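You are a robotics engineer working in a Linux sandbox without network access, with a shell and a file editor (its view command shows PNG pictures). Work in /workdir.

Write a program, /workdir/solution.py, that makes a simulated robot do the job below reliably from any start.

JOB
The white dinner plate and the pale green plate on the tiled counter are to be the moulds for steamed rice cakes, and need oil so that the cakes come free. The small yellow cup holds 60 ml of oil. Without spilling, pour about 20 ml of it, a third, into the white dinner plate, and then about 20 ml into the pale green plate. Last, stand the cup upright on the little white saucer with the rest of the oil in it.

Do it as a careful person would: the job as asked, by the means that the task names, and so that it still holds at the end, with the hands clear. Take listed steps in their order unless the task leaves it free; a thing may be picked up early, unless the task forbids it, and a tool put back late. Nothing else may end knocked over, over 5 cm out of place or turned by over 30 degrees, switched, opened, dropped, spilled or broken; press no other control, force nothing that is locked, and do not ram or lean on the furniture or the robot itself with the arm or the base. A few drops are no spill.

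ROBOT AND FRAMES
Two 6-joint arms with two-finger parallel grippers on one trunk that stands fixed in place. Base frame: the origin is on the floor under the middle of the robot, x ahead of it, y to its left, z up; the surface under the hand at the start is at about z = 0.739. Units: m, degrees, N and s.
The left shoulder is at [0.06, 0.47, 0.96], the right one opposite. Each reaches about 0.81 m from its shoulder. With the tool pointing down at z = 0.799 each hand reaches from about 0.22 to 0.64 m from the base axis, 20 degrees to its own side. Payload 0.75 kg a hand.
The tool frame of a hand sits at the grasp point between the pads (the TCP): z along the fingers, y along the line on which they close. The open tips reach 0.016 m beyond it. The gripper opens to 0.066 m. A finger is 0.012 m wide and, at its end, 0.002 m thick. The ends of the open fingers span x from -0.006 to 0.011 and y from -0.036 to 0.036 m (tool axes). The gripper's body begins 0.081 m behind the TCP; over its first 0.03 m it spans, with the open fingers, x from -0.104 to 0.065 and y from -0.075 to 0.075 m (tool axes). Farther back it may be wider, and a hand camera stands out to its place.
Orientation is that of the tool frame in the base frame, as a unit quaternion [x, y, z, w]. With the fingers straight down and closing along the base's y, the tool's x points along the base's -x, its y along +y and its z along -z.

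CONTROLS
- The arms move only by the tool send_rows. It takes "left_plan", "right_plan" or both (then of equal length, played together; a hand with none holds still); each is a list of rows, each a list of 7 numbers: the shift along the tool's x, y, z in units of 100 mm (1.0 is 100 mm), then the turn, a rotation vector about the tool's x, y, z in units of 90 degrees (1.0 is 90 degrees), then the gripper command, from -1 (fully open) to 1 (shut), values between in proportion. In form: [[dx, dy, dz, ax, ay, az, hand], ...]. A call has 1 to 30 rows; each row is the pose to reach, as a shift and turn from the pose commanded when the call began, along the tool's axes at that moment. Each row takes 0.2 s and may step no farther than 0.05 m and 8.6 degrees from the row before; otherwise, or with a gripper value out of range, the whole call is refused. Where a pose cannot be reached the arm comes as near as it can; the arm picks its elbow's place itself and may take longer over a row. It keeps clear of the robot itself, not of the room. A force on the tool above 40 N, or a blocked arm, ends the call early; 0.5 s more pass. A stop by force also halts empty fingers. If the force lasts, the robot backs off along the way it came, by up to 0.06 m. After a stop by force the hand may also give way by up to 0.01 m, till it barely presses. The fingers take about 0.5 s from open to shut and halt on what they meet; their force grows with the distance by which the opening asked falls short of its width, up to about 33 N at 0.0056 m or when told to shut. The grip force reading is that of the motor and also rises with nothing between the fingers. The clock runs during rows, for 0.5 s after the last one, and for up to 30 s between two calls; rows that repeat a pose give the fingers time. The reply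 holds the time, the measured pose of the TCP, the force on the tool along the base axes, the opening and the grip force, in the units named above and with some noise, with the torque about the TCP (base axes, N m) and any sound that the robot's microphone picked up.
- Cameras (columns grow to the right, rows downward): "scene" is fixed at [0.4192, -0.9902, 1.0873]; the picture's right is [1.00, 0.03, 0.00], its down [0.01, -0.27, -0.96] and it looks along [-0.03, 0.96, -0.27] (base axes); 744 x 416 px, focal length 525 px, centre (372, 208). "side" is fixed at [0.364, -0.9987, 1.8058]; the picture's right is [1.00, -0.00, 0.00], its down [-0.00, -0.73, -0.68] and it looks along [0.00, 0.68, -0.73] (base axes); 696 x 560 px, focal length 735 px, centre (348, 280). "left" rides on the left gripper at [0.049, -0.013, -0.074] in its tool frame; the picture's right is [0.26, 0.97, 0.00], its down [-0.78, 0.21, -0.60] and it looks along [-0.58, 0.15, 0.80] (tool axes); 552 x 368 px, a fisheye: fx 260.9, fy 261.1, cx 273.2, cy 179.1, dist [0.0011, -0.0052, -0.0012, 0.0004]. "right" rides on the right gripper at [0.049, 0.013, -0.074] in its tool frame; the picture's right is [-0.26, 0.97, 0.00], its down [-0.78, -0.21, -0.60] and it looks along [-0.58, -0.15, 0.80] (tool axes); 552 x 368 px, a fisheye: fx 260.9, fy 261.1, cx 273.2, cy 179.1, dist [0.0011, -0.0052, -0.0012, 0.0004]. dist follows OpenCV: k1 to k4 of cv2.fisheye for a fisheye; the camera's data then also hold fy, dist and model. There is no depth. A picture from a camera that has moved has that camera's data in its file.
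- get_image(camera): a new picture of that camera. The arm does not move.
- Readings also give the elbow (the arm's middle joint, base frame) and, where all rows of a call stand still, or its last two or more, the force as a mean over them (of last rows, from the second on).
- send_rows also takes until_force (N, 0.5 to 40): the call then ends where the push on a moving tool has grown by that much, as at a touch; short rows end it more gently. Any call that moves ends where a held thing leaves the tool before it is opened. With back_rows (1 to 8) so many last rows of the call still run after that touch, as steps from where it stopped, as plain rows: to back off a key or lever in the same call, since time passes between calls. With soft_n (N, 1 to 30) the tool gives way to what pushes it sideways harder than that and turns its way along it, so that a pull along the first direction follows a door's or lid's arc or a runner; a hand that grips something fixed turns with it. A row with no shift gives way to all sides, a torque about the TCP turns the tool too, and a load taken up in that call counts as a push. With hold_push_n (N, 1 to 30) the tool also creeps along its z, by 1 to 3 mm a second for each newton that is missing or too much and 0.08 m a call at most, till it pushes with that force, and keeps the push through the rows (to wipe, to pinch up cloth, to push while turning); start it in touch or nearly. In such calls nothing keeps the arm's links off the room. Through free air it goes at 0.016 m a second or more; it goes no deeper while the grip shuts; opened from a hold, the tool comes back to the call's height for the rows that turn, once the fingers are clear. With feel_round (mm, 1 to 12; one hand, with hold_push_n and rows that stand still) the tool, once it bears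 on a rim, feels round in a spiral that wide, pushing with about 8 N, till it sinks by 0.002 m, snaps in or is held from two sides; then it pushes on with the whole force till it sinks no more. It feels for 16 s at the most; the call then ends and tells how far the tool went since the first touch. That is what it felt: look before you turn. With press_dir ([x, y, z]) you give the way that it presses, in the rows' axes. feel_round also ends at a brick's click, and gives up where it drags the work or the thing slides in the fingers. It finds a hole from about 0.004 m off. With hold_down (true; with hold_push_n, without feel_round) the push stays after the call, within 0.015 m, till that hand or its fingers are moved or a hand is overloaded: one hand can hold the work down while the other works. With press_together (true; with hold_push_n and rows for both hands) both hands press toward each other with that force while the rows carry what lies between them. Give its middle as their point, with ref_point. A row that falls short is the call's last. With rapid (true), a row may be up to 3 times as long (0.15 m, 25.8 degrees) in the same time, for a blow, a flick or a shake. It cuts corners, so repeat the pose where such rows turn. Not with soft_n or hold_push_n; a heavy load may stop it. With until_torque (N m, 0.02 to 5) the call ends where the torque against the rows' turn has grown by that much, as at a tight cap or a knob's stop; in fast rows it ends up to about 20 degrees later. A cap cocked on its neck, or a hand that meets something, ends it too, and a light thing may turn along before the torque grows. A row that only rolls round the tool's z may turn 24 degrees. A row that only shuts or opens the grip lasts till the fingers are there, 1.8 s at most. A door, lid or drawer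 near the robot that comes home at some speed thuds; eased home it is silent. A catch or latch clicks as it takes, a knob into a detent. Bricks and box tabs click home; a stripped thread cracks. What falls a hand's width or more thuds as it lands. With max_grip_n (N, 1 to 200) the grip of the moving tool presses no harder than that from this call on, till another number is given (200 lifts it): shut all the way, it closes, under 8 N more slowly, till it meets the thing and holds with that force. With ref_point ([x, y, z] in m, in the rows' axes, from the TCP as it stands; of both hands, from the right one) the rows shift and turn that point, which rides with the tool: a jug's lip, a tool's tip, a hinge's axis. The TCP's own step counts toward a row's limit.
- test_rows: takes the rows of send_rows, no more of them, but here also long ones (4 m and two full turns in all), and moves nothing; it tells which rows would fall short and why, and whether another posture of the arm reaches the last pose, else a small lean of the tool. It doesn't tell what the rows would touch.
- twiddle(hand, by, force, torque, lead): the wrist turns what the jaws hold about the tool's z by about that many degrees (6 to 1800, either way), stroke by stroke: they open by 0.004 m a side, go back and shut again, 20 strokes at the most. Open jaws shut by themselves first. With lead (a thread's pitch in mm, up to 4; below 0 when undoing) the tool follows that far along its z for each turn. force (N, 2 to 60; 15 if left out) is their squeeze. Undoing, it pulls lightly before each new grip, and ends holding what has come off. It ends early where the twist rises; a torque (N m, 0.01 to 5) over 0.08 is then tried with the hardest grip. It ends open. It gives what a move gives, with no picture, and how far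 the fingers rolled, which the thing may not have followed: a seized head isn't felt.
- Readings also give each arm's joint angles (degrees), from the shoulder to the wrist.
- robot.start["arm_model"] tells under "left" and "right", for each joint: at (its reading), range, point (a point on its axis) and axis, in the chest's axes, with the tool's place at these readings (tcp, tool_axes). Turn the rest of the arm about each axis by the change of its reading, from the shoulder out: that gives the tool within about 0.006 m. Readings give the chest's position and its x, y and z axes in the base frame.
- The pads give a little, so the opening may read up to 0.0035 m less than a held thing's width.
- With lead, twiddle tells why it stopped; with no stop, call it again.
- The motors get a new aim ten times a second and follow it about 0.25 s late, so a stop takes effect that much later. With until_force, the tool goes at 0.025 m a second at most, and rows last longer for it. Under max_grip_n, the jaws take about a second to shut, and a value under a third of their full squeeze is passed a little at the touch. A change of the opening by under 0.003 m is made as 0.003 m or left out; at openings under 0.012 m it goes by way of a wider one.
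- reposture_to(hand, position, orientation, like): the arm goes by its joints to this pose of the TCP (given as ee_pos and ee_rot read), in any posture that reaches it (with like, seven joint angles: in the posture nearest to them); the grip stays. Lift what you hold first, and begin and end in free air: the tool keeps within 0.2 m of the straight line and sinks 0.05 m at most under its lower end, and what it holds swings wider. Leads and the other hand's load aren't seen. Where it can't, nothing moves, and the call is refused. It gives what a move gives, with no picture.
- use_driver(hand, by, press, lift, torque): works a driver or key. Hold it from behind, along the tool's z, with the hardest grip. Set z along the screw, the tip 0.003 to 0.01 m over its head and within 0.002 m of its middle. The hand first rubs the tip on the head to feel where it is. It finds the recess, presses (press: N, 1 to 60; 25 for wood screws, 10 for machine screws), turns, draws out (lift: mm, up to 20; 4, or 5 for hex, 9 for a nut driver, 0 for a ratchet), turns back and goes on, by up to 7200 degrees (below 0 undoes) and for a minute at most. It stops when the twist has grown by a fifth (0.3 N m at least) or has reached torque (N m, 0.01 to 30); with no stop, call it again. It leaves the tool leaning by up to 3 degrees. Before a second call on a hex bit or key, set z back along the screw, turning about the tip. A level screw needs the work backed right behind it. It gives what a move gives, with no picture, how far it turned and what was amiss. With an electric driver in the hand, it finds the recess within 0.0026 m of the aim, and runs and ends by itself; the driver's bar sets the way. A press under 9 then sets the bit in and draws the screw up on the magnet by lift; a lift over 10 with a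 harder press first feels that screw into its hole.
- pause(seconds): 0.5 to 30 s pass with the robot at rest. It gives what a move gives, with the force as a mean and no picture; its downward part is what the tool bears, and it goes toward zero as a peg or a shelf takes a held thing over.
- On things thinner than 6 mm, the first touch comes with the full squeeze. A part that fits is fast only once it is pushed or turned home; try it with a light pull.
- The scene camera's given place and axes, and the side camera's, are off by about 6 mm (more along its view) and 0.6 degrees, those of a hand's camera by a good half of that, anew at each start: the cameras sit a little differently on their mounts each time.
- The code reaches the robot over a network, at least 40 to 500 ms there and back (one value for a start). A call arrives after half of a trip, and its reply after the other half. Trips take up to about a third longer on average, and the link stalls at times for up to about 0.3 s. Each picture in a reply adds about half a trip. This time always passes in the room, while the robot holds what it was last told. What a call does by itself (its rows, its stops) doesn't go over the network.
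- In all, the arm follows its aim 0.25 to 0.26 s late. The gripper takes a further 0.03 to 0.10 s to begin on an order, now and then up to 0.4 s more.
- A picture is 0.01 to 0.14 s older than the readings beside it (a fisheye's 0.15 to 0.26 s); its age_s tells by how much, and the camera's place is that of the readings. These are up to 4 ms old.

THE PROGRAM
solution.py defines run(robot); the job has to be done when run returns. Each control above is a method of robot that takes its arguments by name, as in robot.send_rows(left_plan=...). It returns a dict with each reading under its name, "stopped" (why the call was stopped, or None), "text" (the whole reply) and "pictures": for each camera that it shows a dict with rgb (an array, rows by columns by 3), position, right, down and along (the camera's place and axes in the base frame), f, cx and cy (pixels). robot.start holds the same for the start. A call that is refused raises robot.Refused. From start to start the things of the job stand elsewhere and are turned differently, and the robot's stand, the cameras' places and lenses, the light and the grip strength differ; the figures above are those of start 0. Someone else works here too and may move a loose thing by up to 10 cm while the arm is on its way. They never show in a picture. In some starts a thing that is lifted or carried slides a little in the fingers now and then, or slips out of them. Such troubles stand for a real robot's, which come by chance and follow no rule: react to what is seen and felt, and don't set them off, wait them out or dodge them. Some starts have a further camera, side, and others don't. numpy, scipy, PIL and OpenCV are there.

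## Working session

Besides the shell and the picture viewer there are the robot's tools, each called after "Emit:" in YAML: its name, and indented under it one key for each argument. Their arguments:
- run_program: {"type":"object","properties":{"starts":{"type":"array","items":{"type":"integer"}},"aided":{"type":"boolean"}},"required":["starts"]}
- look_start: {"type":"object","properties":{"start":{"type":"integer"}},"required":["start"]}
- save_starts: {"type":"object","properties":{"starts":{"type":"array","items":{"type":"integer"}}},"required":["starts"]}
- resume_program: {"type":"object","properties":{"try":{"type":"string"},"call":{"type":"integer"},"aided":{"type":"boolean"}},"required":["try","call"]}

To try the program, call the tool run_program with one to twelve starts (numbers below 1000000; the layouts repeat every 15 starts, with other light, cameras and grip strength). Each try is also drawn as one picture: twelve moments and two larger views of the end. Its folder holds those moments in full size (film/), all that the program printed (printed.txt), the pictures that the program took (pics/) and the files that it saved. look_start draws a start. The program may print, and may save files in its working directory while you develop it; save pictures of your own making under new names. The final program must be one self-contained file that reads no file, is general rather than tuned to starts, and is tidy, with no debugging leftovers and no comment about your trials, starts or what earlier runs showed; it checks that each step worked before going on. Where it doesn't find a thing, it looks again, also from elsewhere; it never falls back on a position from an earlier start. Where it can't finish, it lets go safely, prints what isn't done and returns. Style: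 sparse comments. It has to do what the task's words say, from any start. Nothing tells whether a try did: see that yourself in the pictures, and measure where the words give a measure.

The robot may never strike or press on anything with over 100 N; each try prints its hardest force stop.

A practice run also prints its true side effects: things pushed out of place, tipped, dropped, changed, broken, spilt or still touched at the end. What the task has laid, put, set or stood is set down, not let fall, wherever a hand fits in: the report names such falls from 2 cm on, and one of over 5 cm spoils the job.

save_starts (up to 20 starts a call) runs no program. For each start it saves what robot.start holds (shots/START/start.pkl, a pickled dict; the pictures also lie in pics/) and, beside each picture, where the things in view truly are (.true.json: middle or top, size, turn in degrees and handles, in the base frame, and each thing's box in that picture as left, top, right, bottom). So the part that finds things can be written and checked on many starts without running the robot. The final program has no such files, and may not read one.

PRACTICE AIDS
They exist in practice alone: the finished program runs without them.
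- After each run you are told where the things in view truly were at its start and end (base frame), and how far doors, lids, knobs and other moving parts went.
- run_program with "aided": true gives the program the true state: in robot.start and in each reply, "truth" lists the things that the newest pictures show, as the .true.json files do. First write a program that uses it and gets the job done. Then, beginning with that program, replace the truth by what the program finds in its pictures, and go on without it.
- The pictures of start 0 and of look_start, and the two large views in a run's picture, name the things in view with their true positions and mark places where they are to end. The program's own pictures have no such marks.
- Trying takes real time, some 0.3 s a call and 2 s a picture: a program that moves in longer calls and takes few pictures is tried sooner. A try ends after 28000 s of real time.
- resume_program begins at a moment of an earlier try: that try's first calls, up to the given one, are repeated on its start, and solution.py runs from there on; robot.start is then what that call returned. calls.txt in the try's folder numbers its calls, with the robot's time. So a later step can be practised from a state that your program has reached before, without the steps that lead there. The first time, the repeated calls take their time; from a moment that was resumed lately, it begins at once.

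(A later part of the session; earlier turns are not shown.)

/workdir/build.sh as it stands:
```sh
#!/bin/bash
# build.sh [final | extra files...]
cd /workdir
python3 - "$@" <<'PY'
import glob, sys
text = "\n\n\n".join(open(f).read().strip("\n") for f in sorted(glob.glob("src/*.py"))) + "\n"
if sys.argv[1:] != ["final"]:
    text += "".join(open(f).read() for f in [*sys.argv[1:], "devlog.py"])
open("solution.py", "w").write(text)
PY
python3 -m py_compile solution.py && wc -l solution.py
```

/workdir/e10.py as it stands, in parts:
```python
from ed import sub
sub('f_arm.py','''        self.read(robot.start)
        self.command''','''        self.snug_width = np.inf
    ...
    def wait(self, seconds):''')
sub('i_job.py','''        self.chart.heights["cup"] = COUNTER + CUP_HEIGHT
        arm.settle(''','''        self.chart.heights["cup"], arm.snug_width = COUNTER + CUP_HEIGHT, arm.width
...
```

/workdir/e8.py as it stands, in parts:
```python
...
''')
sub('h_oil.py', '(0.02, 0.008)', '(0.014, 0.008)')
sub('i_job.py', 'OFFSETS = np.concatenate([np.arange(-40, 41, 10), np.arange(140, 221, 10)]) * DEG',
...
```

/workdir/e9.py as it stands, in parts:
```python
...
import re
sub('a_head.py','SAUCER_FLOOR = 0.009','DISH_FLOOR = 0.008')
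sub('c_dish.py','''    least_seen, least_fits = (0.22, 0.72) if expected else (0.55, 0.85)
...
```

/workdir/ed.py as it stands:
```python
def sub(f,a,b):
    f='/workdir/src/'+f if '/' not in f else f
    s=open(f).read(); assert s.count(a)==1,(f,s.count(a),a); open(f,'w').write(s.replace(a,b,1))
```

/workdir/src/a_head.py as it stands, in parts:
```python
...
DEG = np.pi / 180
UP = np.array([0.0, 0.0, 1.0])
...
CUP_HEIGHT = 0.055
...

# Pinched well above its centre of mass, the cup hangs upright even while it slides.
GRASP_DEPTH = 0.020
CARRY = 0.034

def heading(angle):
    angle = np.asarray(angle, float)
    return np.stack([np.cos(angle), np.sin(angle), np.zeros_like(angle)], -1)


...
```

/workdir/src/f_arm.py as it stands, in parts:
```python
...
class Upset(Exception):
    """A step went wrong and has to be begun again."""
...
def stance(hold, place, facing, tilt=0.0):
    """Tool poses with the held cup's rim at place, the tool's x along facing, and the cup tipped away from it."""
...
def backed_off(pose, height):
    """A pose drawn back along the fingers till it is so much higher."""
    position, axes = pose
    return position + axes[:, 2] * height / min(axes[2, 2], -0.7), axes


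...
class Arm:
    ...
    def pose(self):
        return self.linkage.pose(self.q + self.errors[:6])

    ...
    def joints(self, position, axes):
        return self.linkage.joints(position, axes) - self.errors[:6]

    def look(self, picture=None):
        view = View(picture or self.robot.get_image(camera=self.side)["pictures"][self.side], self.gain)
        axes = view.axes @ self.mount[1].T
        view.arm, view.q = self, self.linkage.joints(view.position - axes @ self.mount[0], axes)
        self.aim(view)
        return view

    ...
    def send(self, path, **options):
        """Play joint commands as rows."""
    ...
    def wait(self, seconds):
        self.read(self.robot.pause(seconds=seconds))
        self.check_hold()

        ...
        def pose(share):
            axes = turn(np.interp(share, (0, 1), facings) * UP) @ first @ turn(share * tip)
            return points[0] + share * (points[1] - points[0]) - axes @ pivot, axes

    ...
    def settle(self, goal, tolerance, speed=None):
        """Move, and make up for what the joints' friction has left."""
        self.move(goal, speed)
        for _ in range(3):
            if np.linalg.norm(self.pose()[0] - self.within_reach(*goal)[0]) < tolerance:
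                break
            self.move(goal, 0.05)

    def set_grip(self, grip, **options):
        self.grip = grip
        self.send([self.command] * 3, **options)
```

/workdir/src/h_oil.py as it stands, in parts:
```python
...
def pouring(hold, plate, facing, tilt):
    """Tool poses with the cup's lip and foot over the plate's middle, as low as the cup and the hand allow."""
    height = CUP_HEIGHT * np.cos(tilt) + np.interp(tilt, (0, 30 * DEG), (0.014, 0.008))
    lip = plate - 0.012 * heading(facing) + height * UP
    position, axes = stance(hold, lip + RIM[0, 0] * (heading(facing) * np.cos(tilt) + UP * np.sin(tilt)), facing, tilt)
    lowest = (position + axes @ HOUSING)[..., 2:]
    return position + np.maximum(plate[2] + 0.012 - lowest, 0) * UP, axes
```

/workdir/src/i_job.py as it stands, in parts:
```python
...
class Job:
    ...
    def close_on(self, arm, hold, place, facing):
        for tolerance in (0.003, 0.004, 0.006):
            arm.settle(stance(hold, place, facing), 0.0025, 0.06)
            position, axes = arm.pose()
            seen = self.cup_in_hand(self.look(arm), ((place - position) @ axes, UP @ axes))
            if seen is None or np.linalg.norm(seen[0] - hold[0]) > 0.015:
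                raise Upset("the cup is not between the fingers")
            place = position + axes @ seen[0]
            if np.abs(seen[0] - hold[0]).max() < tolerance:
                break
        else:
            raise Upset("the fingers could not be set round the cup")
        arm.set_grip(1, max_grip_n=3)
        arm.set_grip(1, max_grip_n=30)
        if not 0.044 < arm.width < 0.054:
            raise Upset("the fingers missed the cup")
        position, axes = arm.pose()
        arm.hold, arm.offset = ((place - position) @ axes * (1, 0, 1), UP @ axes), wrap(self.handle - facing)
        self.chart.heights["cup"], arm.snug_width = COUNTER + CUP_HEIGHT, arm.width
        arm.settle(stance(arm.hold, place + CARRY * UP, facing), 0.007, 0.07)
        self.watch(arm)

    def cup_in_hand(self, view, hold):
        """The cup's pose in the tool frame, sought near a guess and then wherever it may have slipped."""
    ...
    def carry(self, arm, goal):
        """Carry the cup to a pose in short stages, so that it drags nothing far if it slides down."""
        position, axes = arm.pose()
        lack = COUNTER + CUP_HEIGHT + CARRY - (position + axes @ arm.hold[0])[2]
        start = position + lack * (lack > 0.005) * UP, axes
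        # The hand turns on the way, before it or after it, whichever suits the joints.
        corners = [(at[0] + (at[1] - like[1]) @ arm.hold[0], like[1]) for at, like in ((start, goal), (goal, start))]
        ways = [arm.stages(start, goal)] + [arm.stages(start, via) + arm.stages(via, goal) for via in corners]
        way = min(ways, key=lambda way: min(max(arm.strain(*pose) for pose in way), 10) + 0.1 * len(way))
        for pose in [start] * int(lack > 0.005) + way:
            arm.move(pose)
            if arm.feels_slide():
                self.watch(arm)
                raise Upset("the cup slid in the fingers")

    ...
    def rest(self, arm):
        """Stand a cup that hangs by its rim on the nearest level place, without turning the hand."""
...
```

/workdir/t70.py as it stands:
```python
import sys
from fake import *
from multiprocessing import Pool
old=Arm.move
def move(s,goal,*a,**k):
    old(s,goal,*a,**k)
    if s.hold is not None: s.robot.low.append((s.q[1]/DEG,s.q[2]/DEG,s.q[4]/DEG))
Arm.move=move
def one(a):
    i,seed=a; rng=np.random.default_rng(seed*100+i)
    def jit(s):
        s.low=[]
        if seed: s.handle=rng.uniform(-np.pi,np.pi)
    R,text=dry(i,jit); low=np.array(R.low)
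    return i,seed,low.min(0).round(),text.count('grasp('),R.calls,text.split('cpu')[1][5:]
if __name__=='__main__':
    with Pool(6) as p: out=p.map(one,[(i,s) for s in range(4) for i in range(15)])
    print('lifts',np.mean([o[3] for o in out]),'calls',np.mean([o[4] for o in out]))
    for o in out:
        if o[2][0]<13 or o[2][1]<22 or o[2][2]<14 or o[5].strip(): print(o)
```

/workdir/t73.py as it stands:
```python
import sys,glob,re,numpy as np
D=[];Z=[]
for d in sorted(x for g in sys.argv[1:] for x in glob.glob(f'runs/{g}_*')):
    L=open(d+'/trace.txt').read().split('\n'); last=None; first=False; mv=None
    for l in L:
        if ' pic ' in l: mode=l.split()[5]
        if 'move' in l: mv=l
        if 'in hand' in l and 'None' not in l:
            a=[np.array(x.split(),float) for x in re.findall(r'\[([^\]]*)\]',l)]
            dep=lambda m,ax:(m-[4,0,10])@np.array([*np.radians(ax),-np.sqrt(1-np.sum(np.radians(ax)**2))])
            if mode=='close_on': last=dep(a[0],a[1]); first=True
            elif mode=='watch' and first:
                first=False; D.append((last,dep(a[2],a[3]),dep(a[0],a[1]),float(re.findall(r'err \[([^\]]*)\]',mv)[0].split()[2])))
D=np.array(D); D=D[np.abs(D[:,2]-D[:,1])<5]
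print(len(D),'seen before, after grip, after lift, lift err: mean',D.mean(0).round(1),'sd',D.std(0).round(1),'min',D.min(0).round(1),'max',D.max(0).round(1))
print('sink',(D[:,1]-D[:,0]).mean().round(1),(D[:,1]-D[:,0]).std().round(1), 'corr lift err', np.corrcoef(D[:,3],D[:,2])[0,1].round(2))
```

```bash
cd /workdir && cp -r src src_old6 && python3 - <<'E'
from ed import sub
sub('a_head.py','''# Pinched well above its centre of mass, the cup hangs upright even while it slides.
GRASP_DEPTH = 0.020
CARRY = 0.034''','''# Pinched just above its centre of mass and carried just over the dishes' rims, a cup that slides down
# stays upright and meets the counter before its rim leaves the fingers.
GRASP_DEPTH = 0.028
CARRY = 0.028''')
sub('h_oil.py','''    height = CUP_HEIGHT * np.cos(tilt) + np.interp(tilt, (0, 30 * DEG), (0.014, 0.008))
    lip = plate - 0.012 * heading(facing) + height * UP
''','''    lip = plate - 0.012 * heading(facing) + (CUP_HEIGHT * np.cos(tilt) + 0.008) * UP
''')
sub('f_arm.py','''    def set_grip(self''','''    def creep(self, goal):
        """Go the last millimetres along the fingers, giving the soft joints time to come to rest."""
        for _ in range(4):
            position, axes = self.pose()
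            short = (goal - position) @ axes[:, 2]
            if short < 0.001:
                break
            position, axes = self.linkage.pose(self.command)
            self.send([self.linkage.joints(position + 0.85 * short * axes[:, 2], axes)] * 6)

    def set_grip(self''')
sub('i_job.py','''            arm.settle(stance(hold, place, facing), 0.0025, 0.06)
            position, axes = arm.pose()
            seen = self.cup_in_hand(self.look(arm), ((place - position) @ axes, UP @ axes))
            if seen is None or np.linalg.norm(seen[0] - hold[0]) > 0.015:
                raise Upset("the cup is not between the fingers")
            place = position + axes @ seen[0]
            if np.abs(seen[0] - hold[0]).max() < tolerance:
                break
''','''            arm.move(backed_off(stance(hold, place, facing), 0.006), 0.06)
            arm.wait(1.0)
            position, axes = arm.pose()
            seen = self.cup_in_hand(self.look(arm), ((place - position) @ axes, UP @ axes))
            if seen is None or np.linalg.norm(seen[0] - hold[0]) > 0.02:
                raise Upset("the cup is not between the fingers")
            place = position + axes @ seen[0]
            arm.creep(place - axes @ hold[0])
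            position, axes = arm.pose()
            if np.abs((place - position) @ axes - hold[0]).max() < tolerance:
                break
''')
sub('i_job.py','for tolerance in (0.003, 0.004, 0.006):','for tolerance in (0.003, 0.003, 0.004, 0.006):')
sub('i_job.py','''        start = position + lack * (lack > 0.005) * UP, axes
''','''        start = position + lack * (lack > 0.003) * UP, axes
        if lack > 0.003:
            arm.move(start, 0.04)
''')
sub('i_job.py','for pose in [start] * int(lack > 0.005) + way:','for pose in way:')
E
python3 fake.py 2>&1 | cut -c1-230; python3 t70.py
```

```text
0 grasp(r l0 o-55 c0.0) pour(r f-80 c0.0) set(0.375,0.000 c0.0) grasp(l l0 o-55 c0.0) pour(l f10 c0.0) set(0.390,0.030 c0.0) grasp(r l24 o130 c0.0) set(0.600,-0.124 c0.0) | rows 641 calls 98 bend 35 jump 13 cpu 2.3  
1 grasp(r l0 o-55 c0.0) pour(r f-70 c0.0) set(0.375,0.000 c0.0) grasp(l l0 o-55 c0.0) pour(l f20 c0.0) set(0.390,0.060 c0.0) grasp(l l24 o130 c0.0) set(0.507,0.010 c0.0) | rows 592 calls 91 bend 37 jump 11 cpu 2.2  
2 grasp(r l-12 o55 c1.5) pour(r f0 c0.0) set(0.375,0.030 c0.0) grasp(l l0 o-55 c0.0) pour(l f90 c0.0) set(0.390,0.045 c0.0) grasp(l l40 o-130 c0.0) set(0.605,0.049 c0.1) | rows 681 calls 101 bend 22 jump 13 cpu 1.7  
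3 grasp(r l8 o130 c0.0) pour(r f-70 c0.0) set(0.375,0.015 c0.0) grasp(l l0 o-55 c0.0) pour(l f70 c0.0) set(0.390,0.030 c0.0) grasp(r l24 o130 c0.0) set(0.613,-0.137 c0.0) | rows 654 calls 104 bend 35 jump 10 cpu 2.3  
4 grasp(l l0 o-55 c0.0) set(0.375,0.000 c0.0) grasp(r l0 o55 c0.0) pour(r f-10 c0.0) set(0.375,0.000 c0.0) grasp(l l0 o55 c0.0) pour(l f20 c0.0) set(0.390,0.030 c0.0) grasp(l l24 o-130 c0.0) set(0.507,0.010 c0.0) | rows 764 calls 
5 grasp(r l12 o-130 c0.2) pour(r f-80 c0.0) set(0.390,0.030 c0.0) grasp(l l0 o-55 c0.0) pour(l f90 c0.0) set(0.390,0.030 c0.0) grasp(l l16 o-130 c0.0) set(0.514,0.065 c0.0) | rows 586 calls 94 bend 46 jump 11 cpu 2.4  
6 grasp(l l16 o45 c0.2) set(0.420,-0.030 c0.0) grasp(r l0 o55 c0.1) pour(r f-20 c0.0) set(0.420,-0.030 c0.1) grasp(l l12 o-130 c0.3) pour(l f90 c0.0) set(0.435,0.030 c0.0) grasp(l l40 o130 c0.0) set(0.665,0.127 c0.1) | rows 787 ca
7 grasp(r l0 o-55 c0.0) pour(r f-20 c0.0) set(0.375,0.000 c0.0) grasp(l l0 o55 c0.0) pour(l f20 c0.0) set(0.390,0.030 c0.0) grasp(r l32 o-130 c0.0) set(0.538,-0.008 c0.0) | rows 668 calls 96 bend 33 jump 14 cpu 2.6  
8 grasp(r l0 o-55 c0.0) pour(r f-80 c0.0) set(0.375,-0.030 c0.0) grasp(l l8 o130 c0.1) pour(l f60 c0.0) set(0.375,-0.030 c0.1) grasp(r l36 o130 c0.0) set(0.572,-0.015 c0.1) | rows 610 calls 94 bend 28 jump 14 cpu 1.8  
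9 grasp(r l-12 o-55 c0.7) pour(r f0 c0.0) set(0.390,0.015 c0.0) grasp(l l0 o55 c0.0) pour(l f30 c0.0) set(0.390,0.030 c0.0) grasp(l l20 o-130 c0.0) set(0.581,0.133 c0.0) | rows 747 calls 105 bend 30 jump 13 cpu 2.8  
10 grasp(r l12 o130 c0.3) pour(r f-90 c0.0) set(0.390,0.030 c0.0) grasp(l l0 o-55 c0.0) pour(l f70 c0.0) set(0.390,0.075 c0.0) grasp(l l24 o130 c0.0) set(0.586,0.099 c0.0) | rows 607 calls 95 bend 42 jump 10 cpu 2.2  
11 grasp(r l8 o50 c0.7) pour(r f-80 c0.0) set(0.375,0.015 c0.0) grasp(l l0 o-55 c0.0) pour(l f10 c0.0) set(0.390,0.030 c0.0) grasp(r l20 o130 c0.0) set(0.604,-0.151 c0.0) | rows 624 calls 98 bend 32 jump 13 cpu 2.3  
12 grasp(r l12 o-45 c0.9) pour(r f-80 c0.0) set(0.390,0.015 c0.0) grasp(l l0 o-55 c0.0) pour(l f10 c0.0) set(0.390,0.030 c0.0) grasp(r l32 o130 c0.0) set(0.565,-0.041 c0.0) | rows 652 calls 96 bend 32 jump 13 cpu 2.0  
13 grasp(r l8 o130 c0.1) pour(r f-60 c0.0) set(0.375,0.015 c0.0) grasp(l l0 o-55 c0.0) pour(l f70 c0.0) set(0.390,0.030 c0.0) grasp(l l24 o-130 c0.0) set(0.573,0.077 c0.0) | rows 561 calls 90 bend 30 jump 13 cpu 1.7  
14 grasp(l l0 o-55 c0.0) set(0.375,0.000 c0.1) grasp(r l0 o55 c0.0) pour(r f-20 c0.0) set(0.375,0.000 c0.0) grasp(l l0 o55 c0.0) pour(l f20 c0.0) set(0.390,0.030 c0.0) grasp(l l20 o-130 c0.0) set(0.532,0.053 c0.0) | rows 773 calls
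lifts 3.216666666666667 calls 100.48333333333333
```

```bash
cd /workdir && python3 - <<'E'
from ed import sub
sub('i_job.py','''        if lack > 0.003:
            arm.move(start, 0.04)
''','')
sub('i_job.py','''        for pose in way:
            arm.move(pose)
''','''        for pose in [start] * int(lack > 0.003) + way:
            arm.move(pose, 0.03 if pose is start else None)
''')
E
python3 t70.py && ./build.sh
```

```text
lifts 3.216666666666667 calls 100.48333333333333
1513 solution.py
```

Emit:
run_program:
  starts: [87,88,89,90,91,92,93,94,95,96,97,98]

```text
start 87: the program ran to its end; ended at 334 s after 178 calls; force stops 0; side effects: none; picture: runs/027_start87/film.png
truly, at the start (base frame, m): small cup middle [0.4, 0.028, 0.767], turned -143.0 degrees; dinner plate middle [0.416, -0.242, 0.749], turned 159.0 degrees; cake plate middle [0.381, 0.209, 0.75], turned -4.0 degrees; dipping saucer middle [0.573, -0.042, 0.75], turned -2.0 degrees; steel dipper middle [0.752, -0.088, 1.262], turned 0.0 degrees
truly, at the end (base frame, m): small cup middle [0.584, -0.042, 0.776], turned -10.0 degrees; dinner plate middle [0.416, -0.242, 0.749], turned 159.0 degrees; cake plate middle [0.381, 0.209, 0.75], turned -4.0 degrees; dipping saucer middle [0.574, -0.042, 0.75], turned -2.0 degrees; bag of garlic middle [0.689, 0.372, 1.16], turned -90.0 degrees; rice bowl middle [0.562, 0.525, 0.765], turned -60.0 degrees; kitchen tap spout middle [0.686, -0.56, 0.976], turned to 0.0 degrees (shut -45.0, open 25.0); plastic colander middle [0.666, 0.27, 0.774], turned -90.0 degrees; kitchen tap lever middle [0.679, -0.527, 0.788], turned to 0.0 degrees (shut 0.0, open 50.0); round serving tray middle [0.77, -0.477, 0.99],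 turned -90.0 degrees; dish rag middle [0.692, -0.272, 0.763], its own corners [[0.717, -0.183, 0.742], [0.711, -0.319, 0.742], [0.731, -0.332, 0.844], [0.581, -0.2, 0.743]], 43% lying open; glass pot lid middle [0.695, 0.578, 0.843], turned -90.0 degrees; hand towel middle [0.766, 0.185, 1.158], its own corners [[0.751, 0.249, 1.059], [0.764, 0.117, 1.107], [0.775, 0.128, 1.069], [0.785, 0.245, 1.107]], 17% lying open
truly, parts that move: kitchen tap spout turns from -45 (shut) to 25 (open) degrees: 0 at the start, 0 to 0 on the way, 0 at the end; kitchen tap lever turns from 0 (shut) to 50 (open) degrees: 0 at the start, 0 to 0 on the way, 0 at the end
poured {'dinner plate': 18.7, 'green plate': 20.0} left 21.0 t 334.2 real 1440 ["EXC close_on Upset('the fingers could not be set round the cup')"]

start 88: the program ran to its end; ended at 306 s after 146 calls; force stops 0; side effects: none; picture: runs/027_start88/film.png
truly, at the start (base frame, m): small cup middle [0.428, -0.005, 0.767], turned -25.0 degrees; dinner plate middle [0.46, -0.185, 0.749], turned 93.0 degrees; cake plate middle [0.395, 0.187, 0.75], turned 86.0 degrees; dipping saucer middle [0.581, 0.078, 0.75], turned -17.0 degrees; bag of garlic middle [0.689, 0.372, 1.16], turned -90.0 degrees; plastic colander middle [0.666, 0.27, 0.774], turned -90.0 degrees; hand towel middle [0.766, 0.185, 1.158], its own corners [[0.751, 0.249, 1.059], [0.764, 0.117, 1.107], [0.775, 0.128, 1.069], [0.785, 0.245, 1.107]], 17% lying open
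truly, at the end (base frame, m): small cup middle [0.593, 0.077, 0.777], turned 12.0 degrees; dinner plate middle [0.46, -0.185, 0.749], turned 93.0 degrees; cake plate middle [0.395, 0.187, 0.75], turned 86.0 degrees; dipping saucer middle [0.582, 0.078, 0.75], turned -19.0 degrees; bag of garlic middle [0.689, 0.372, 1.16], turned -90.0 degrees; rice bowl middle [0.562, 0.525, 0.765], turned -60.0 degrees; kitchen tap spout middle [0.686, -0.56, 0.976], turned to 0.0 degrees (shut -45.0, open 25.0); plastic colander middle [0.666, 0.27, 0.774], turned -90.0 degrees; round serving tray middle [0.77, -0.477, 0.99], turned -90.0 degrees; kitchen tap lever middle [0.679, -0.527, 0.788], turned to 0.0 degrees (shut 0.0, open 50.0); dish rag middle [0.692, -0.272, 0.763], its own corners [[0.717, -0.183, 0.742], [0.711, -0.319, 0.742], [0.731, -0.332, 0.844], [0.581, -0.2, 0.743]], 43% lying open; glass pot lid middle [0.695, 0.578, 0.843], turned -90.0 degrees
truly, parts that move: kitchen tap spout turns from -45 (shut) to 25 (open) degrees: 0 at the start, 0 to 0 on the way, 0 at the end; kitchen tap lever turns from 0 (shut) to 50 (open) degrees: 0 at the start, 0 to 0 on the way, 0 at the end; infrared hob dial turns from 0 (shut) to 180 (open) degrees: 0 at the start, 0 to 0 on the way, 0 at the end
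poured {'dinner plate': 19.9, 'green plate': 18.5} left 20.5 t 305.8 real 1355 ["SEARCH ['saucer']"]

start 89: the program ran to its end; ended at 310 s after 169 calls; force stops 0; side effects: none; picture: runs/027_start89/film.png
truly, at the start (base frame, m): small cup middle [0.438, 0.083, 0.767], turned 69.0 degrees; dinner plate middle [0.445, -0.232, 0.749], turned 31.0 degrees; cake plate middle [0.422, 0.25, 0.75], turned 92.0 degrees; dipping saucer middle [0.54, 0.054, 0.75], turned 8.0 degrees; bag of garlic middle [0.689, 0.372, 1.16], turned -90.0 degrees
truly, at the end (base frame, m): small cup middle [0.553, 0.053, 0.775], turned 11.0 degrees; dinner plate middle [0.445, -0.232, 0.749], turned 31.0 degrees; cake plate middle [0.422, 0.25, 0.75], turned 92.0 degrees; dipping saucer middle [0.543, 0.053, 0.75], turned 7.0 degrees; bag of garlic middle [0.689, 0.372, 1.16], turned -90.0 degrees; rice bowl middle [0.562, 0.525, 0.765], turned -60.0 degrees; kitchen tap spout middle [0.686, -0.56, 0.976], turned to 0.0 degrees (shut -45.0, open 25.0); plastic colander middle [0.666, 0.27, 0.774], turned -90.0 degrees; round serving tray middle [0.77, -0.477, 0.99], turned -90.0 degrees; kitchen tap lever middle [0.679, -0.527, 0.788], turned to 0.0 degrees (shut 0.0, open 50.0); dish rag middle [0.692, -0.272, 0.763], its own corners [[0.717, -0.183, 0.742], [0.711, -0.319, 0.742], [0.731, -0.332, 0.844], [0.581, -0.2, 0.743]], 43% lying open; glass pot lid middle [0.695, 0.578, 0.843], turned -90.0 degrees; hand towel middle [0.766, 0.185, 1.158], its own corners [[0.751, 0.249, 1.059], [0.764, 0.117, 1.107], [0.775, 0.128, 1.069], [0.785, 0.245, 1.107]], 17% lying open
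truly, parts that move: kitchen tap spout turns from -45 (shut) to 25 (open) degrees: 0 at the start, 0 to 0 on the way, 0 at the end; kitchen tap lever turns from 0 (shut) to 50 (open) degrees: 0 at the start, 0 to 0 on the way, 0 at the end
poured {'dinner plate': 20.6, 'green plate': 20.4} left 18.4 t 309.6 real 1479 []

start 90: the program ran to its end; ended at 236 s after 130 calls; force stops 0; side effects: none; picture: runs/027_start90/film.png
truly, at the start (base frame, m): small cup middle [0.337, -0.14, 0.767], turned 101.0 degrees; dinner plate middle [0.422, -0.357, 0.749], turned 127.0 degrees; cake plate middle [0.422, 0.204, 0.75], turned -81.0 degrees; dipping saucer middle [0.608, -0.127, 0.75], turned -36.0 degrees; bag of garlic middle [0.689, 0.272, 1.16], turned -90.0 degrees; plastic colander middle [0.666, 0.17, 0.774], turned -90.0 degrees; steel dipper middle [0.752, -0.188, 1.262], turned 0.0 degrees; hand towel middle [0.766, 0.085, 1.158], its own corners [[0.751, 0.149, 1.059], [0.764, 0.017, 1.107], [0.775, 0.028, 1.069], [0.785, 0.145, 1.107]], 17% lying open; hand towel middle [0.762, -0.281, 1.187], its own corners [[0.739, -0.235, 1.139], [0.756, -0.346, 1.051], [0.766, -0.278, 1.367], [0.781, -0.236, 1.13]], 19% lying open
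truly, at the end (base frame, m): small cup middle [0.621, -0.126, 0.777], turned -15.0 degrees; dinner plate middle [0.422, -0.357, 0.749], turned 127.0 degrees; cake plate middle [0.422, 0.204, 0.75], turned -81.0 degrees; dipping saucer middle [0.612, -0.126, 0.75], turned -34.0 degrees; rice bowl middle [0.562, 0.425, 0.765], turned -60.0 degrees; bag of garlic middle [0.689, 0.272, 1.16], turned -90.0 degrees; infrared hob dial middle [0.41, 0.649, 0.769], turned to 0.0 degrees (shut 0.0, open 180.0); glass pot lid middle [0.695, 0.478, 0.843], turned -90.0 degrees; dish rag middle [0.692, -0.372, 0.763], its own corners [[0.717, -0.283, 0.742], [0.711, -0.419, 0.742], [0.731, -0.432, 0.844], [0.581, -0.3, 0.743]], 43% lying open; small steel pot middle [0.695, 0.478, 0.78], turned -55.0 degrees; plastic colander middle [0.666, 0.17, 0.774], turned -90.0 degrees; hand towel middle [0.762, -0.281, 1.187], its own corners [[0.739, -0.235, 1.139], [0.756, -0.346, 1.051], [0.766, -0.278, 1.367], [0.781, -0.236, 1.13]], 19% lying open; kitchen tap spout middle [0.686, -0.66, 0.976], turned to 0.0 degrees (shut -45.0, open 25.0); steel dipper middle [0.752, -0.188, 1.262], turned 0.0 degrees
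truly, parts that move: kitchen tap spout turns from -45 (shut) to 25 (open) degrees: 0 at the start, 0 to 0 on the way, 0 at the end; infrared hob dial turns from 0 (shut) to 180 (open) degrees: 0 at the start, 0 to 0 on the way, 0 at the end; kitchen tap lever turns from 0 (shut) to 50 (open) degrees: 0 at the start, 0 to 0 on the way, 0 at the end
poured {'dinner plate': 19.7, 'green plate': 19.4} left 20.2 t 235.6 real 1178 []

start 91: the program ran to its end; ended at 238 s after 126 calls; force stops 0; side effects: none; picture: runs/027_start91/film.png
truly, at the start (base frame, m): small cup middle [0.367, -0.011, 0.767], turned 139.0 degrees; dinner plate middle [0.442, -0.218, 0.749], turned 14.0 degrees; cake plate middle [0.423, 0.245, 0.75], turned -64.0 degrees; dipping saucer middle [0.507, 0.002, 0.75], turned -48.0 degrees; plastic colander middle [0.666, 0.27, 0.774], turned -90.0 degrees; bag of garlic middle [0.689, 0.372, 1.16], turned -90.0 degrees; hand towel middle [0.766, 0.185, 1.158], its own corners [[0.751, 0.249, 1.059], [0.764, 0.117, 1.107], [0.775, 0.128, 1.069], [0.785, 0.245, 1.107]], 17% lying open; steel dipper middle [0.752, -0.088, 1.262], turned 0.0 degrees
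truly, at the end (base frame, m): small cup middle [0.519, 0.004, 0.775], turned -10.0 degrees; dinner plate middle [0.442, -0.218, 0.749], turned 14.0 degrees; cake plate middle [0.423, 0.245, 0.75], turned -64.0 degrees; dipping saucer middle [0.509, 0.002, 0.75], turned -50.0 degrees; bag of garlic middle [0.689, 0.372, 1.16], turned -90.0 degrees; rice bowl middle [0.562, 0.525, 0.765], turned -60.0 degrees; kitchen tap spout middle [0.686, -0.56, 0.976], turned to 0.0 degrees (shut -45.0, open 25.0); plastic colander middle [0.666, 0.27, 0.774], turned -90.0 degrees; seasoning tub middle [0.62, 0.495, 1.331], turned -90.0 degrees; round serving tray middle [0.77, -0.477, 0.99], turned -90.0 degrees; dish rag middle [0.692, -0.272, 0.763], its own corners [[0.717, -0.183, 0.742], [0.711, -0.319, 0.742], [0.731, -0.332, 0.844], [0.581, -0.2, 0.743]], 43% lying open; kitchen tap lever middle [0.679, -0.527, 0.788], turned to 0.0 degrees (shut 0.0, open 50.0); glass pot lid middle [0.695, 0.578, 0.843], turned -90.0 degrees; tub lid middle [0.62, 0.495, 1.371], turned -90.0 degrees; hand towel middle [0.766, 0.185, 1.158], its own corners [[0.751, 0.249, 1.059], [0.764, 0.117, 1.107], [0.775, 0.128, 1.069], [0.785, 0.245, 1.107]], 17% lying open
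truly, parts that move: kitchen tap spout turns from -45 (shut) to 25 (open) degrees: 0 at the start, 0 to 0 on the way, 0 at the end; kitchen tap lever turns from 0 (shut) to 50 (open) degrees: 0 at the start, 0 to 0 on the way, 0 at the end
poured {'dinner plate': 20.0, 'green plate': 18.9} left 19.5 t 237.8 real 1080 []

start 92: the program ran to its end; ended at 332 s after 159 calls; force stops 0; side effects: none; picture: runs/027_start92/film.png
truly, at the start (base frame, m): small cup middle [0.353, 0.077, 0.767], turned 161.0 degrees; dinner plate middle [0.409, -0.139, 0.749], turned -173.0 degrees; cake plate middle [0.393, 0.28, 0.75], turned -117.0 degrees; dipping saucer middle [0.613, 0.052, 0.75], turned 10.0 degrees; bag of garlic middle [0.689, 0.422, 1.16], turned -90.0 degrees; plastic colander middle [0.666, 0.32, 0.774], turned -90.0 degrees; hand towel middle [0.766, 0.235, 1.158], its own corners [[0.751, 0.299, 1.059], [0.764, 0.167, 1.107], [0.775, 0.178, 1.069], [0.785, 0.295, 1.107]], 17% lying open; rice bowl middle [0.562, 0.575, 0.765], turned -60.0 degrees; seasoning tub middle [0.62, 0.545, 1.331], turned -90.0 degrees; steel dipper middle [0.752, -0.038, 1.262], turned 0.0 degrees; glass pot lid middle [0.695, 0.628, 0.843], turned -90.0 degrees
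truly, at the end (base frame, m): small cup middle [0.628, 0.053, 0.776], turned 24.0 degrees; dinner plate middle [0.409, -0.139, 0.749], turned -173.0 degrees; cake plate middle [0.393, 0.28, 0.75], turned -117.0 degrees; dipping saucer middle [0.619, 0.051, 0.75], turned 13.0 degrees; bag of garlic middle [0.689, 0.422, 1.16], turned -90.0 degrees; kitchen tap spout middle [0.686, -0.51, 0.976], turned to 0.0 degrees (shut -45.0, open 25.0); plastic colander middle [0.666, 0.32, 0.774], turned -90.0 degrees; rice bowl middle [0.562, 0.575, 0.765], turned -60.0 degrees; kitchen tap lever middle [0.679, -0.477, 0.788], turned to 0.0 degrees (shut 0.0, open 50.0); round serving tray middle [0.77, -0.427, 0.99], turned -90.0 degrees; seasoning tub middle [0.62, 0.545, 1.331], turned -90.0 degrees; hand towel middle [0.766, 0.235, 1.158], its own corners [[0.751, 0.299, 1.059], [0.764, 0.167, 1.107], [0.775, 0.178, 1.069], [0.785, 0.295, 1.107]], 17% lying open; dish rag middle [0.692, -0.222, 0.763], its own corners [[0.717, -0.133, 0.742], [0.711, -0.269, 0.742], [0.732, -0.282, 0.844], [0.581, -0.15, 0.743]], 43% lying open
truly, parts that move: kitchen tap spout turns from -45 (shut) to 25 (open) degrees: 0 at the start, 0 to 0 on the way, 0 at the end; kitchen tap lever turns from 0 (shut) to 50 (open) degrees: 0 at the start, 0 to 0 on the way, 0 at the end
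poured {'dinner plate': 19.9, 'green plate': 19.7} left 21.0 t 332.3 real 1518 []

start 93: the program ran to its end; ended at 240 s after 140 calls; force stops 0; side effects: none; picture: runs/027_start93/film.png
truly, at the start (base frame, m): small cup middle [0.398, 0.016, 0.767], turned -11.0 degrees; dinner plate middle [0.448, -0.342, 0.749], turned 66.0 degrees; cake plate middle [0.451, 0.213, 0.75], turned 9.0 degrees; dipping saucer middle [0.621, -0.14, 0.75], turned -78.0 degrees; bag of garlic middle [0.689, 0.272, 1.16], turned -90.0 degrees; plastic colander middle [0.666, 0.17, 0.774], turned -90.0 degrees; steel dipper middle [0.752, -0.188, 1.262], turned 0.0 degrees; hand towel middle [0.766, 0.085, 1.158], its own corners [[0.751, 0.149, 1.059], [0.764, 0.017, 1.107], [0.775, 0.028, 1.069], [0.785, 0.145, 1.107]], 17% lying open
truly, at the end (base frame, m): small cup middle [0.634, -0.142, 0.776], turned -22.0 degrees; dinner plate middle [0.448, -0.342, 0.749], turned 66.0 degrees; cake plate middle [0.451, 0.213, 0.75], turned 9.0 degrees; dipping saucer middle [0.626, -0.14, 0.75], turned -77.0 degrees; rice bowl middle [0.562, 0.425, 0.765], turned -60.0 degrees; bag of garlic middle [0.689, 0.272, 1.16], turned -90.0 degrees; infrared hob dial middle [0.41, 0.649, 0.769], turned to 0.0 degrees (shut 0.0, open 180.0); seasoning tub middle [0.62, 0.395, 1.331], turned -90.0 degrees; glass pot lid middle [0.695, 0.478, 0.843], turned -90.0 degrees; dish rag middle [0.692, -0.372, 0.763], its own corners [[0.717, -0.283, 0.742], [0.711, -0.419, 0.742], [0.731, -0.432, 0.844], [0.581, -0.3, 0.743]], 43% lying open; hand towel middle [0.762, -0.281, 1.187], its own corners [[0.739, -0.235, 1.139], [0.756, -0.346, 1.051], [0.766, -0.278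, 1.367], [0.781, -0.236, 1.13]], 19% lying open; small steel pot middle [0.695, 0.478, 0.78], turned -55.0 degrees; kitchen tap spout middle [0.686, -0.66, 0.976], turned to 0.0 degrees (shut -45.0, open 25.0); plastic colander middle [0.666, 0.17, 0.774], turned -90.0 degrees; tub lid middle [0.62, 0.395, 1.371], turned -90.0 degrees; steel dipper middle [0.752, -0.188, 1.262], turned 0.0 degrees
truly, parts that move: kitchen tap spout turns from -45 (shut) to 25 (open) degrees: 0 at the start, 0 to 0 on the way, 0 at the end; infrared hob dial turns from 0 (shut) to 180 (open) degrees: 0 at the start, 0 to 0 on the way, 0 at the end; kitchen tap lever turns from 0 (shut) to 50 (open) degrees: 0 at the start, 0 to 0 on the way, 0 at the end
poured {'dinner plate': 19.7, 'green plate': 20.2} left 19.2 t 240.3 real 1159 []

start 94: the program ran to its end; ended at 528 s after 272 calls; force stops 0; side effects: none; picture: runs/027_start94/film.png
truly, at the start (base frame, m): small cup middle [0.368, 0.082, 0.767], turned 162.0 degrees; dinner plate middle [0.408, -0.206, 0.749], turned -171.0 degrees; cake plate middle [0.418, 0.266, 0.75], turned 27.0 degrees; dipping saucer middle [0.515, 0.011, 0.75], turned 16.0 degrees; bag of garlic middle [0.689, 0.372, 1.16], turned -90.0 degrees; steel dipper middle [0.752, -0.088, 1.262], turned 0.0 degrees; plastic colander middle [0.666, 0.27, 0.774], turned -90.0 degrees
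truly, at the end (base frame, m): small cup middle [0.528, 0.011, 0.775], turned 15.0 degrees; dinner plate middle [0.408, -0.206, 0.749], turned -171.0 degrees; cake plate middle [0.418, 0.266, 0.75], turned 27.0 degrees; dipping saucer middle [0.518, 0.009, 0.75], turned 14.0 degrees; bag of garlic middle [0.689, 0.372, 1.16], turned -90.0 degrees; rice bowl middle [0.562, 0.525, 0.765], turned -60.0 degrees; kitchen tap spout middle [0.686, -0.56, 0.976], turned to 0.0 degrees (shut -45.0, open 25.0); plastic colander middle [0.666, 0.27, 0.774], turned -90.0 degrees; round serving tray middle [0.77, -0.477, 0.99], turned -90.0 degrees; kitchen tap lever middle [0.679, -0.527, 0.788], turned to 0.0 degrees (shut 0.0, open 50.0); dish rag middle [0.692, -0.272, 0.763], its own corners [[0.717, -0.183, 0.742], [0.711, -0.319, 0.742], [0.731, -0.332, 0.844], [0.581, -0.2, 0.743]], 43% lying open; glass pot lid middle [0.695, 0.578, 0.843], turned -90.0 degrees; hand towel middle [0.766, 0.185, 1.158], its own corners [[0.751, 0.249, 1.059], [0.764, 0.117, 1.107], [0.775, 0.128, 1.069], [0.785, 0.245, 1.107]], 17% lying open
truly, parts that move: kitchen tap spout turns from -45 (shut) to 25 (open) degrees: 0 at the start, 0 to 0 on the way, 0 at the end; kitchen tap lever turns from 0 (shut) to 50 (open) degrees: 0 at the start, 0 to 0 on the way, 0 at the end
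poured {'dinner plate': 20.1, 'green plate': 19.7} left 19.3 t 527.7 real 2258 ["EXC come_over Upset('the cup slid down in the fingers')", "EXC come_over Upset('the cup slid down in the fingers')", "EXC come_over Upset('the cup slid down in the fingers')", "EXC close_on Upset('the cup slid down in the fingers')"]

start 95: the program ran to its end; ended at 255 s after 129 calls; force stops 0; side effects: none; picture: runs/027_start95/film.png
truly, at the start (base frame, m): small cup middle [0.365, 0.067, 0.767], turned 130.0 degrees; dinner plate middle [0.399, -0.181, 0.749], turned -173.0 degrees; cake plate middle [0.403, 0.278, 0.75], turned -52.0 degrees; dipping saucer middle [0.522, 0.066, 0.75], turned -73.0 degrees; plastic colander middle [0.666, 0.32, 0.774], turned -90.0 degrees; bag of garlic middle [0.689, 0.422, 1.16], turned -90.0 degrees; hand towel middle [0.766, 0.235, 1.158], its own corners [[0.751, 0.299, 1.059], [0.764, 0.167, 1.107], [0.775, 0.178, 1.069], [0.785, 0.295, 1.107]], 17% lying open; steel dipper middle [0.752, -0.038, 1.262], turned 0.0 degrees
truly, at the end (base frame, m): small cup middle [0.532, 0.068, 0.775], turned 16.0 degrees; dinner plate middle [0.399, -0.181, 0.749], turned -173.0 degrees; cake plate middle [0.403, 0.278, 0.75], turned -52.0 degrees; dipping saucer middle [0.523, 0.066, 0.75], turned -74.0 degrees; bag of garlic middle [0.689, 0.422, 1.16], turned -90.0 degrees; kitchen tap spout middle [0.686, -0.51, 0.976], turned to 0.0 degrees (shut -45.0, open 25.0); plastic colander middle [0.666, 0.32, 0.774], turned -90.0 degrees; rice bowl middle [0.562, 0.575, 0.765], turned -60.0 degrees; kitchen tap lever middle [0.679, -0.477, 0.788], turned to 0.0 degrees (shut 0.0, open 50.0); round serving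 tray middle [0.77, -0.427, 0.99], turned -90.0 degrees; hand towel middle [0.766, 0.235, 1.158], its own corners [[0.751, 0.299, 1.059], [0.764, 0.167, 1.107], [0.775, 0.178, 1.069], [0.785, 0.295, 1.107]], 17% lying open; dish rag middle [0.692, -0.222, 0.763], its own corners [[0.717, -0.133, 0.742], [0.711, -0.269, 0.742], [0.732, -0.282, 0.844], [0.581, -0.15, 0.743]], 43% lying open
truly, parts that move: kitchen tap spout turns from -45 (shut) to 25 (open) degrees: 0 at the start, 0 to 0 on the way, 0 at the end; kitchen tap lever turns from 0 (shut) to 50 (open) degrees: 0 at the start, 0 to 0 on the way, 0 at the end
poured {'dinner plate': 19.3, 'green plate': 19.3} left 20.9 t 255.2 real 1074 []

start 96: the program ran to its end; ended at 324 s after 173 calls; force stops 0; side effects: none; picture: runs/027_start96/film.png
truly, at the start (base frame, m): small cup middle [0.534, 0.099, 0.767], turned 161.0 degrees; dinner plate middle [0.488, -0.203, 0.749], turned 131.0 degrees; cake plate middle [0.41, 0.287, 0.75], turned 84.0 degrees; dipping saucer middle [0.666, 0.119, 0.75], turned 168.0 degrees; plastic colander middle [0.716, 0.32, 0.774], turned -90.0 degrees; bag of garlic middle [0.739, 0.422, 1.16], turned -90.0 degrees
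truly, at the end (base frame, m): small cup middle [0.667, 0.107, 0.776], turned -94.0 degrees; dinner plate middle [0.488, -0.203, 0.749], turned 131.0 degrees; cake plate middle [0.41, 0.287, 0.75], turned 84.0 degrees; dipping saucer middle [0.667, 0.116, 0.75], turned 169.0 degrees; bag of garlic middle [0.739, 0.422, 1.16], turned -90.0 degrees; kitchen tap spout middle [0.736, -0.51, 0.976], turned to 0.0 degrees (shut -45.0, open 25.0); rice bowl middle [0.612, 0.575, 0.765], turned -60.0 degrees; plastic colander middle [0.716, 0.32, 0.774], turned -90.0 degrees; kitchen tap lever middle [0.729, -0.477, 0.788], turned to 0.0 degrees (shut 0.0, open 50.0); round serving tray middle [0.82, -0.427, 0.99], turned -90.0 degrees
truly, parts that move: kitchen tap spout turns from -45 (shut) to 25 (open) degrees: 0 at the start, 0 to 0 on the way, 0 at the end; kitchen tap lever turns from 0 (shut) to 50 (open) degrees: 0 at the start, 0 to 0 on the way, 0 at the end
poured {'dinner plate': 20.4, 'green plate': 19.4} left 21.1 t 323.7 real 1512 []

start 97: the program ran to its end; ended at 291 s after 165 calls; force stops 0; side effects: none; picture: runs/027_start97/film.png
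truly, at the start (base frame, m): small cup middle [0.418, -0.025, 0.767], turned 64.0 degrees; dinner plate middle [0.436, -0.226, 0.749], turned 153.0 degrees; cake plate middle [0.435, 0.277, 0.75], turned -160.0 degrees; dipping saucer middle [0.538, 0.0, 0.75], turned -36.0 degrees
truly, at the end (base frame, m): small cup middle [0.55, 0.0, 0.777], turned -11.0 degrees; dinner plate middle [0.436, -0.226, 0.749], turned 153.0 degrees; cake plate middle [0.435, 0.277, 0.75], turned -160.0 degrees; dipping saucer middle [0.541, 0.0, 0.75], turned -36.0 degrees; bag of garlic middle [0.689, 0.372, 1.16], turned -90.0 degrees; rice bowl middle [0.562, 0.525, 0.765], turned -60.0 degrees; kitchen tap spout middle [0.686, -0.56, 0.976], turned to 0.0 degrees (shut -45.0, open 25.0); plastic colander middle [0.666, 0.27, 0.774], turned -90.0 degrees; kitchen tap lever middle [0.679, -0.527, 0.788], turned to 0.0 degrees (shut 0.0, open 50.0); round serving tray middle [0.77, -0.477, 0.99], turned -90.0 degrees; dish rag middle [0.692, -0.272, 0.763], its own corners [[0.717, -0.183, 0.742], [0.711, -0.319, 0.742], [0.731, -0.332, 0.844], [0.581, -0.2, 0.743]], 43% lying open; glass pot lid middle [0.695, 0.578, 0.843], turned -90.0 degrees; hand towel middle [0.766, 0.185, 1.158], its own corners [[0.751, 0.249, 1.059], [0.764, 0.117, 1.107], [0.775, 0.128, 1.069], [0.785, 0.245, 1.107]], 17% lying open
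truly, parts that move: kitchen tap spout turns from -45 (shut) to 25 (open) degrees: 0 at the start, 0 to 0 on the way, 0 at the end; kitchen tap lever turns from 0 (shut) to 50 (open) degrees: 0 at the start, 0 to 0 on the way, 0 at the end
poured {'dinner plate': 19.1, 'green plate': 19.2} left 22.0 t 291.1 real 1498 ["EXC come_over Upset('the cup slid down in the fingers')"]

start 98: the program ran to its end; ended at 245 s after 128 calls; force stops 0; side effects: none; picture: runs/027_start98/film.png
truly, at the start (base frame, m): small cup middle [0.409, -0.042, 0.767], turned 118.0 degrees; dinner plate middle [0.423, -0.271, 0.749], turned 59.0 degrees; cake plate middle [0.367, 0.127, 0.75], turned 83.0 degrees; dipping saucer middle [0.58, -0.016, 0.75], turned -153.0 degrees; dish rag middle [0.692, -0.271, 0.763], its own corners [[0.717, -0.183, 0.742], [0.711, -0.319, 0.742], [0.732, -0.331, 0.844], [0.581, -0.2, 0.743]], 43% lying open; hand towel middle [0.762, -0.181, 1.187], its own corners [[0.739, -0.135, 1.139], [0.756, -0.246, 1.051], [0.766, -0.178, 1.367], [0.782, -0.136, 1.13]], 19% lying open; steel dipper middle [0.752, -0.088, 1.262], turned 0.0 degrees; kitchen tap spout middle [0.686, -0.56, 0.976], turned to 0.0 degrees (shut -45.0, open 25.0); round serving tray middle [0.77, -0.477, 0.99], turned -90.0 degrees; kitchen tap lever middle [0.679, -0.527, 0.788], turned to 0.0 degrees (shut 0.0, open 50.0); bag of garlic middle [0.689, 0.372, 1.16], turned -90.0 degrees; hand towel middle [0.766, 0.185, 1.158], its own corners [[0.751, 0.25, 1.059], [0.764, 0.118, 1.107], [0.775, 0.128, 1.069], [0.785, 0.246, 1.107]], 17% lying open
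truly, at the end (base frame, m): small cup middle [0.593, -0.018, 0.775], turned -15.0 degrees; dinner plate middle [0.423, -0.271, 0.749], turned 59.0 degrees; cake plate middle [0.367, 0.127, 0.75], turned 82.0 degrees; dipping saucer middle [0.584, -0.016, 0.75], turned -150.0 degrees; bag of garlic middle [0.689, 0.372, 1.16], turned -90.0 degrees; rice bowl middle [0.562, 0.525, 0.765], turned -60.0 degrees; kitchen tap spout middle [0.686, -0.56, 0.976], turned to 0.0 degrees (shut -45.0, open 25.0); plastic colander middle [0.666, 0.27, 0.774], turned -90.0 degrees; round serving tray middle [0.77, -0.477, 0.99], turned -90.0 degrees; kitchen tap lever middle [0.679, -0.527, 0.788], turned to 0.0 degrees (shut 0.0, open 50.0); dish rag middle [0.692, -0.271, 0.763], its own corners [[0.717, -0.183, 0.742], [0.711, -0.319, 0.742], [0.732, -0.331, 0.844], [0.581, -0.2, 0.743]], 43% lying open; glass pot lid middle [0.695, 0.578, 0.843], turned -90.0 degrees; hand towel middle [0.766, 0.185, 1.158], its own corners [[0.751, 0.25, 1.059], [0.764, 0.118, 1.107], [0.775, 0.128, 1.069], [0.785, 0.246, 1.107]], 17% lying open
truly, parts that move: kitchen tap spout turns from -45 (shut) to 25 (open) degrees: 0 at the start, 0 to 0 on the way, 0 at the end; kitchen tap lever turns from 0 (shut) to 50 (open) degrees: 0 at the start, 0 to 0 on the way, 0 at the end
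poured {'dinner plate': 20.2, 'green plate': 18.7} left 21.1 t 245.3 real 1147 []
```

```bash
cd /workdir && python3 gauge_run.py 027 | cut -c1-220; python3 t73.py 027; grep -c "" runs/027_start87/trace.txt; grep -n "EXC\|SEARCH\|REST\|STOCK\|TIP" runs/027_start94/trace.txt | cut -c1-140
```

```text
start87 r59 r59 r59 r59 r59 r59 r59 r59 r58 r40 r40 r41 l41 l41 l41 l41 l40 l25 l26 l27 l25 l25 l26 l21 l21 l21
start88 r59 r58 r59 r59 r60 r39 r39 r41 l57 l39 l39 l39 l39 l40 l20 l20 l20
start89 l59 l59 l58 r59 r60 r59 r59 r58 r38 r38 r37 l39 l39 l39 l39 l37 l21 l21 l22 l18 l18 l20 - - -
start90 r58 r59 r58 r59 r59 r58 r39 r39 r40 l40 l40 l40 l40 l40 l20 l20 l21
start91 r59 r58 r59 r59 r59 r39 r39 r39 l39 l38 l38 l39 l39 l18 l18 l21 - -
start92 l59 l58 l59 r59 r59 r59 r59 r59 r39 r39 r40 l40 l40 l40 l40 l41 l20 l20 l20
start93 r59 r59 r59 r59 r60 r39 r39 r40 l39 l39 l39 l39 l35 l19 l19 l20
start94 l57 l59 l58 l58 r59 r59 r59 r59 r57 r59 r59 r59 r59 r59 r59 r39 r39 r39 - l39 l39 l39 l40 l39 l23 l23 l23 l19 l19 l21
start95 r59 r59 r59 r59 r59 r40 r40 r40 l40 l40 l40 l40 l40 l21 l21 l22 l21 l21 l22
start96 l59 l59 l59 r59 r58 r59 r59 r59 r39 r39 r40 l40 l40 l40 l40 l40 l22 l22 l22 l21 l21 l21
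start97 r59 r59 r59 r58 r54 r54 r59 r57 r58 r58 r57 r40 r40 r41 l41 l41 l41 l41 l41 l22 l22 l22
start98 r59 r58 r59 r59 r57 r38 r38 r39 l40 l40 l40 l40 l40 l21 l21 l21
44 seen before, after grip, after lift, lift err: mean [20.9 27.3 27.2  1. ] sd [2.4 2.7 2.8 2.3] min [16.2 21.5 20.3 -2.4] max [26.2 31.8 31.8  5.9]
sink 6.4 1.9 corr lift err 0.0
265
92: 45   85.4 STOCK oil 58.9 {'dinner plate': 0.0, 'green plate': 0.0}
98: 47   90.9 REST
110: 60  115.8 EXC come_over Upset('the cup slid down in the fingers')
135: 75  134.7 STOCK oil 59.1 {'dinner plate': 0.0, 'green plate': 0.0}
144: 81  149.0 TIP right facing -70 tilt 45.0 oil 59.1 err 1.5
154: 88  172.1 STOCK oil 39.1 {'dinner plate': 20.1, 'green plate': 0.0}
203:122  232.4 STOCK oil 39.0 {'dinner plate': 20.1, 'green plate': 0.0}
214:130  249.2 TIP left facing 20 tilt 62.2 oil 39.0 err 1.5
224:137  273.4 STOCK oil 23.6 {'dinner plate': 20.1, 'green plate': 15.4}
229:139  276.5 TIP left facing 20 tilt 62.2 oil 23.6 err 1.5
239:146  300.0 STOCK oil 19.3 {'dinner plate': 20.1, 'green plate': 19.7}
285:178  360.4 REST
297:191  389.1 EXC come_over Upset('the cup slid down in the fingers')
320:206  411.1 REST
332:219  439.3 EXC come_over Upset('the cup slid down in the fingers')
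352:233  460.0 REST
362:244  480.7 EXC close_on Upset('the cup slid down in the fingers')
```

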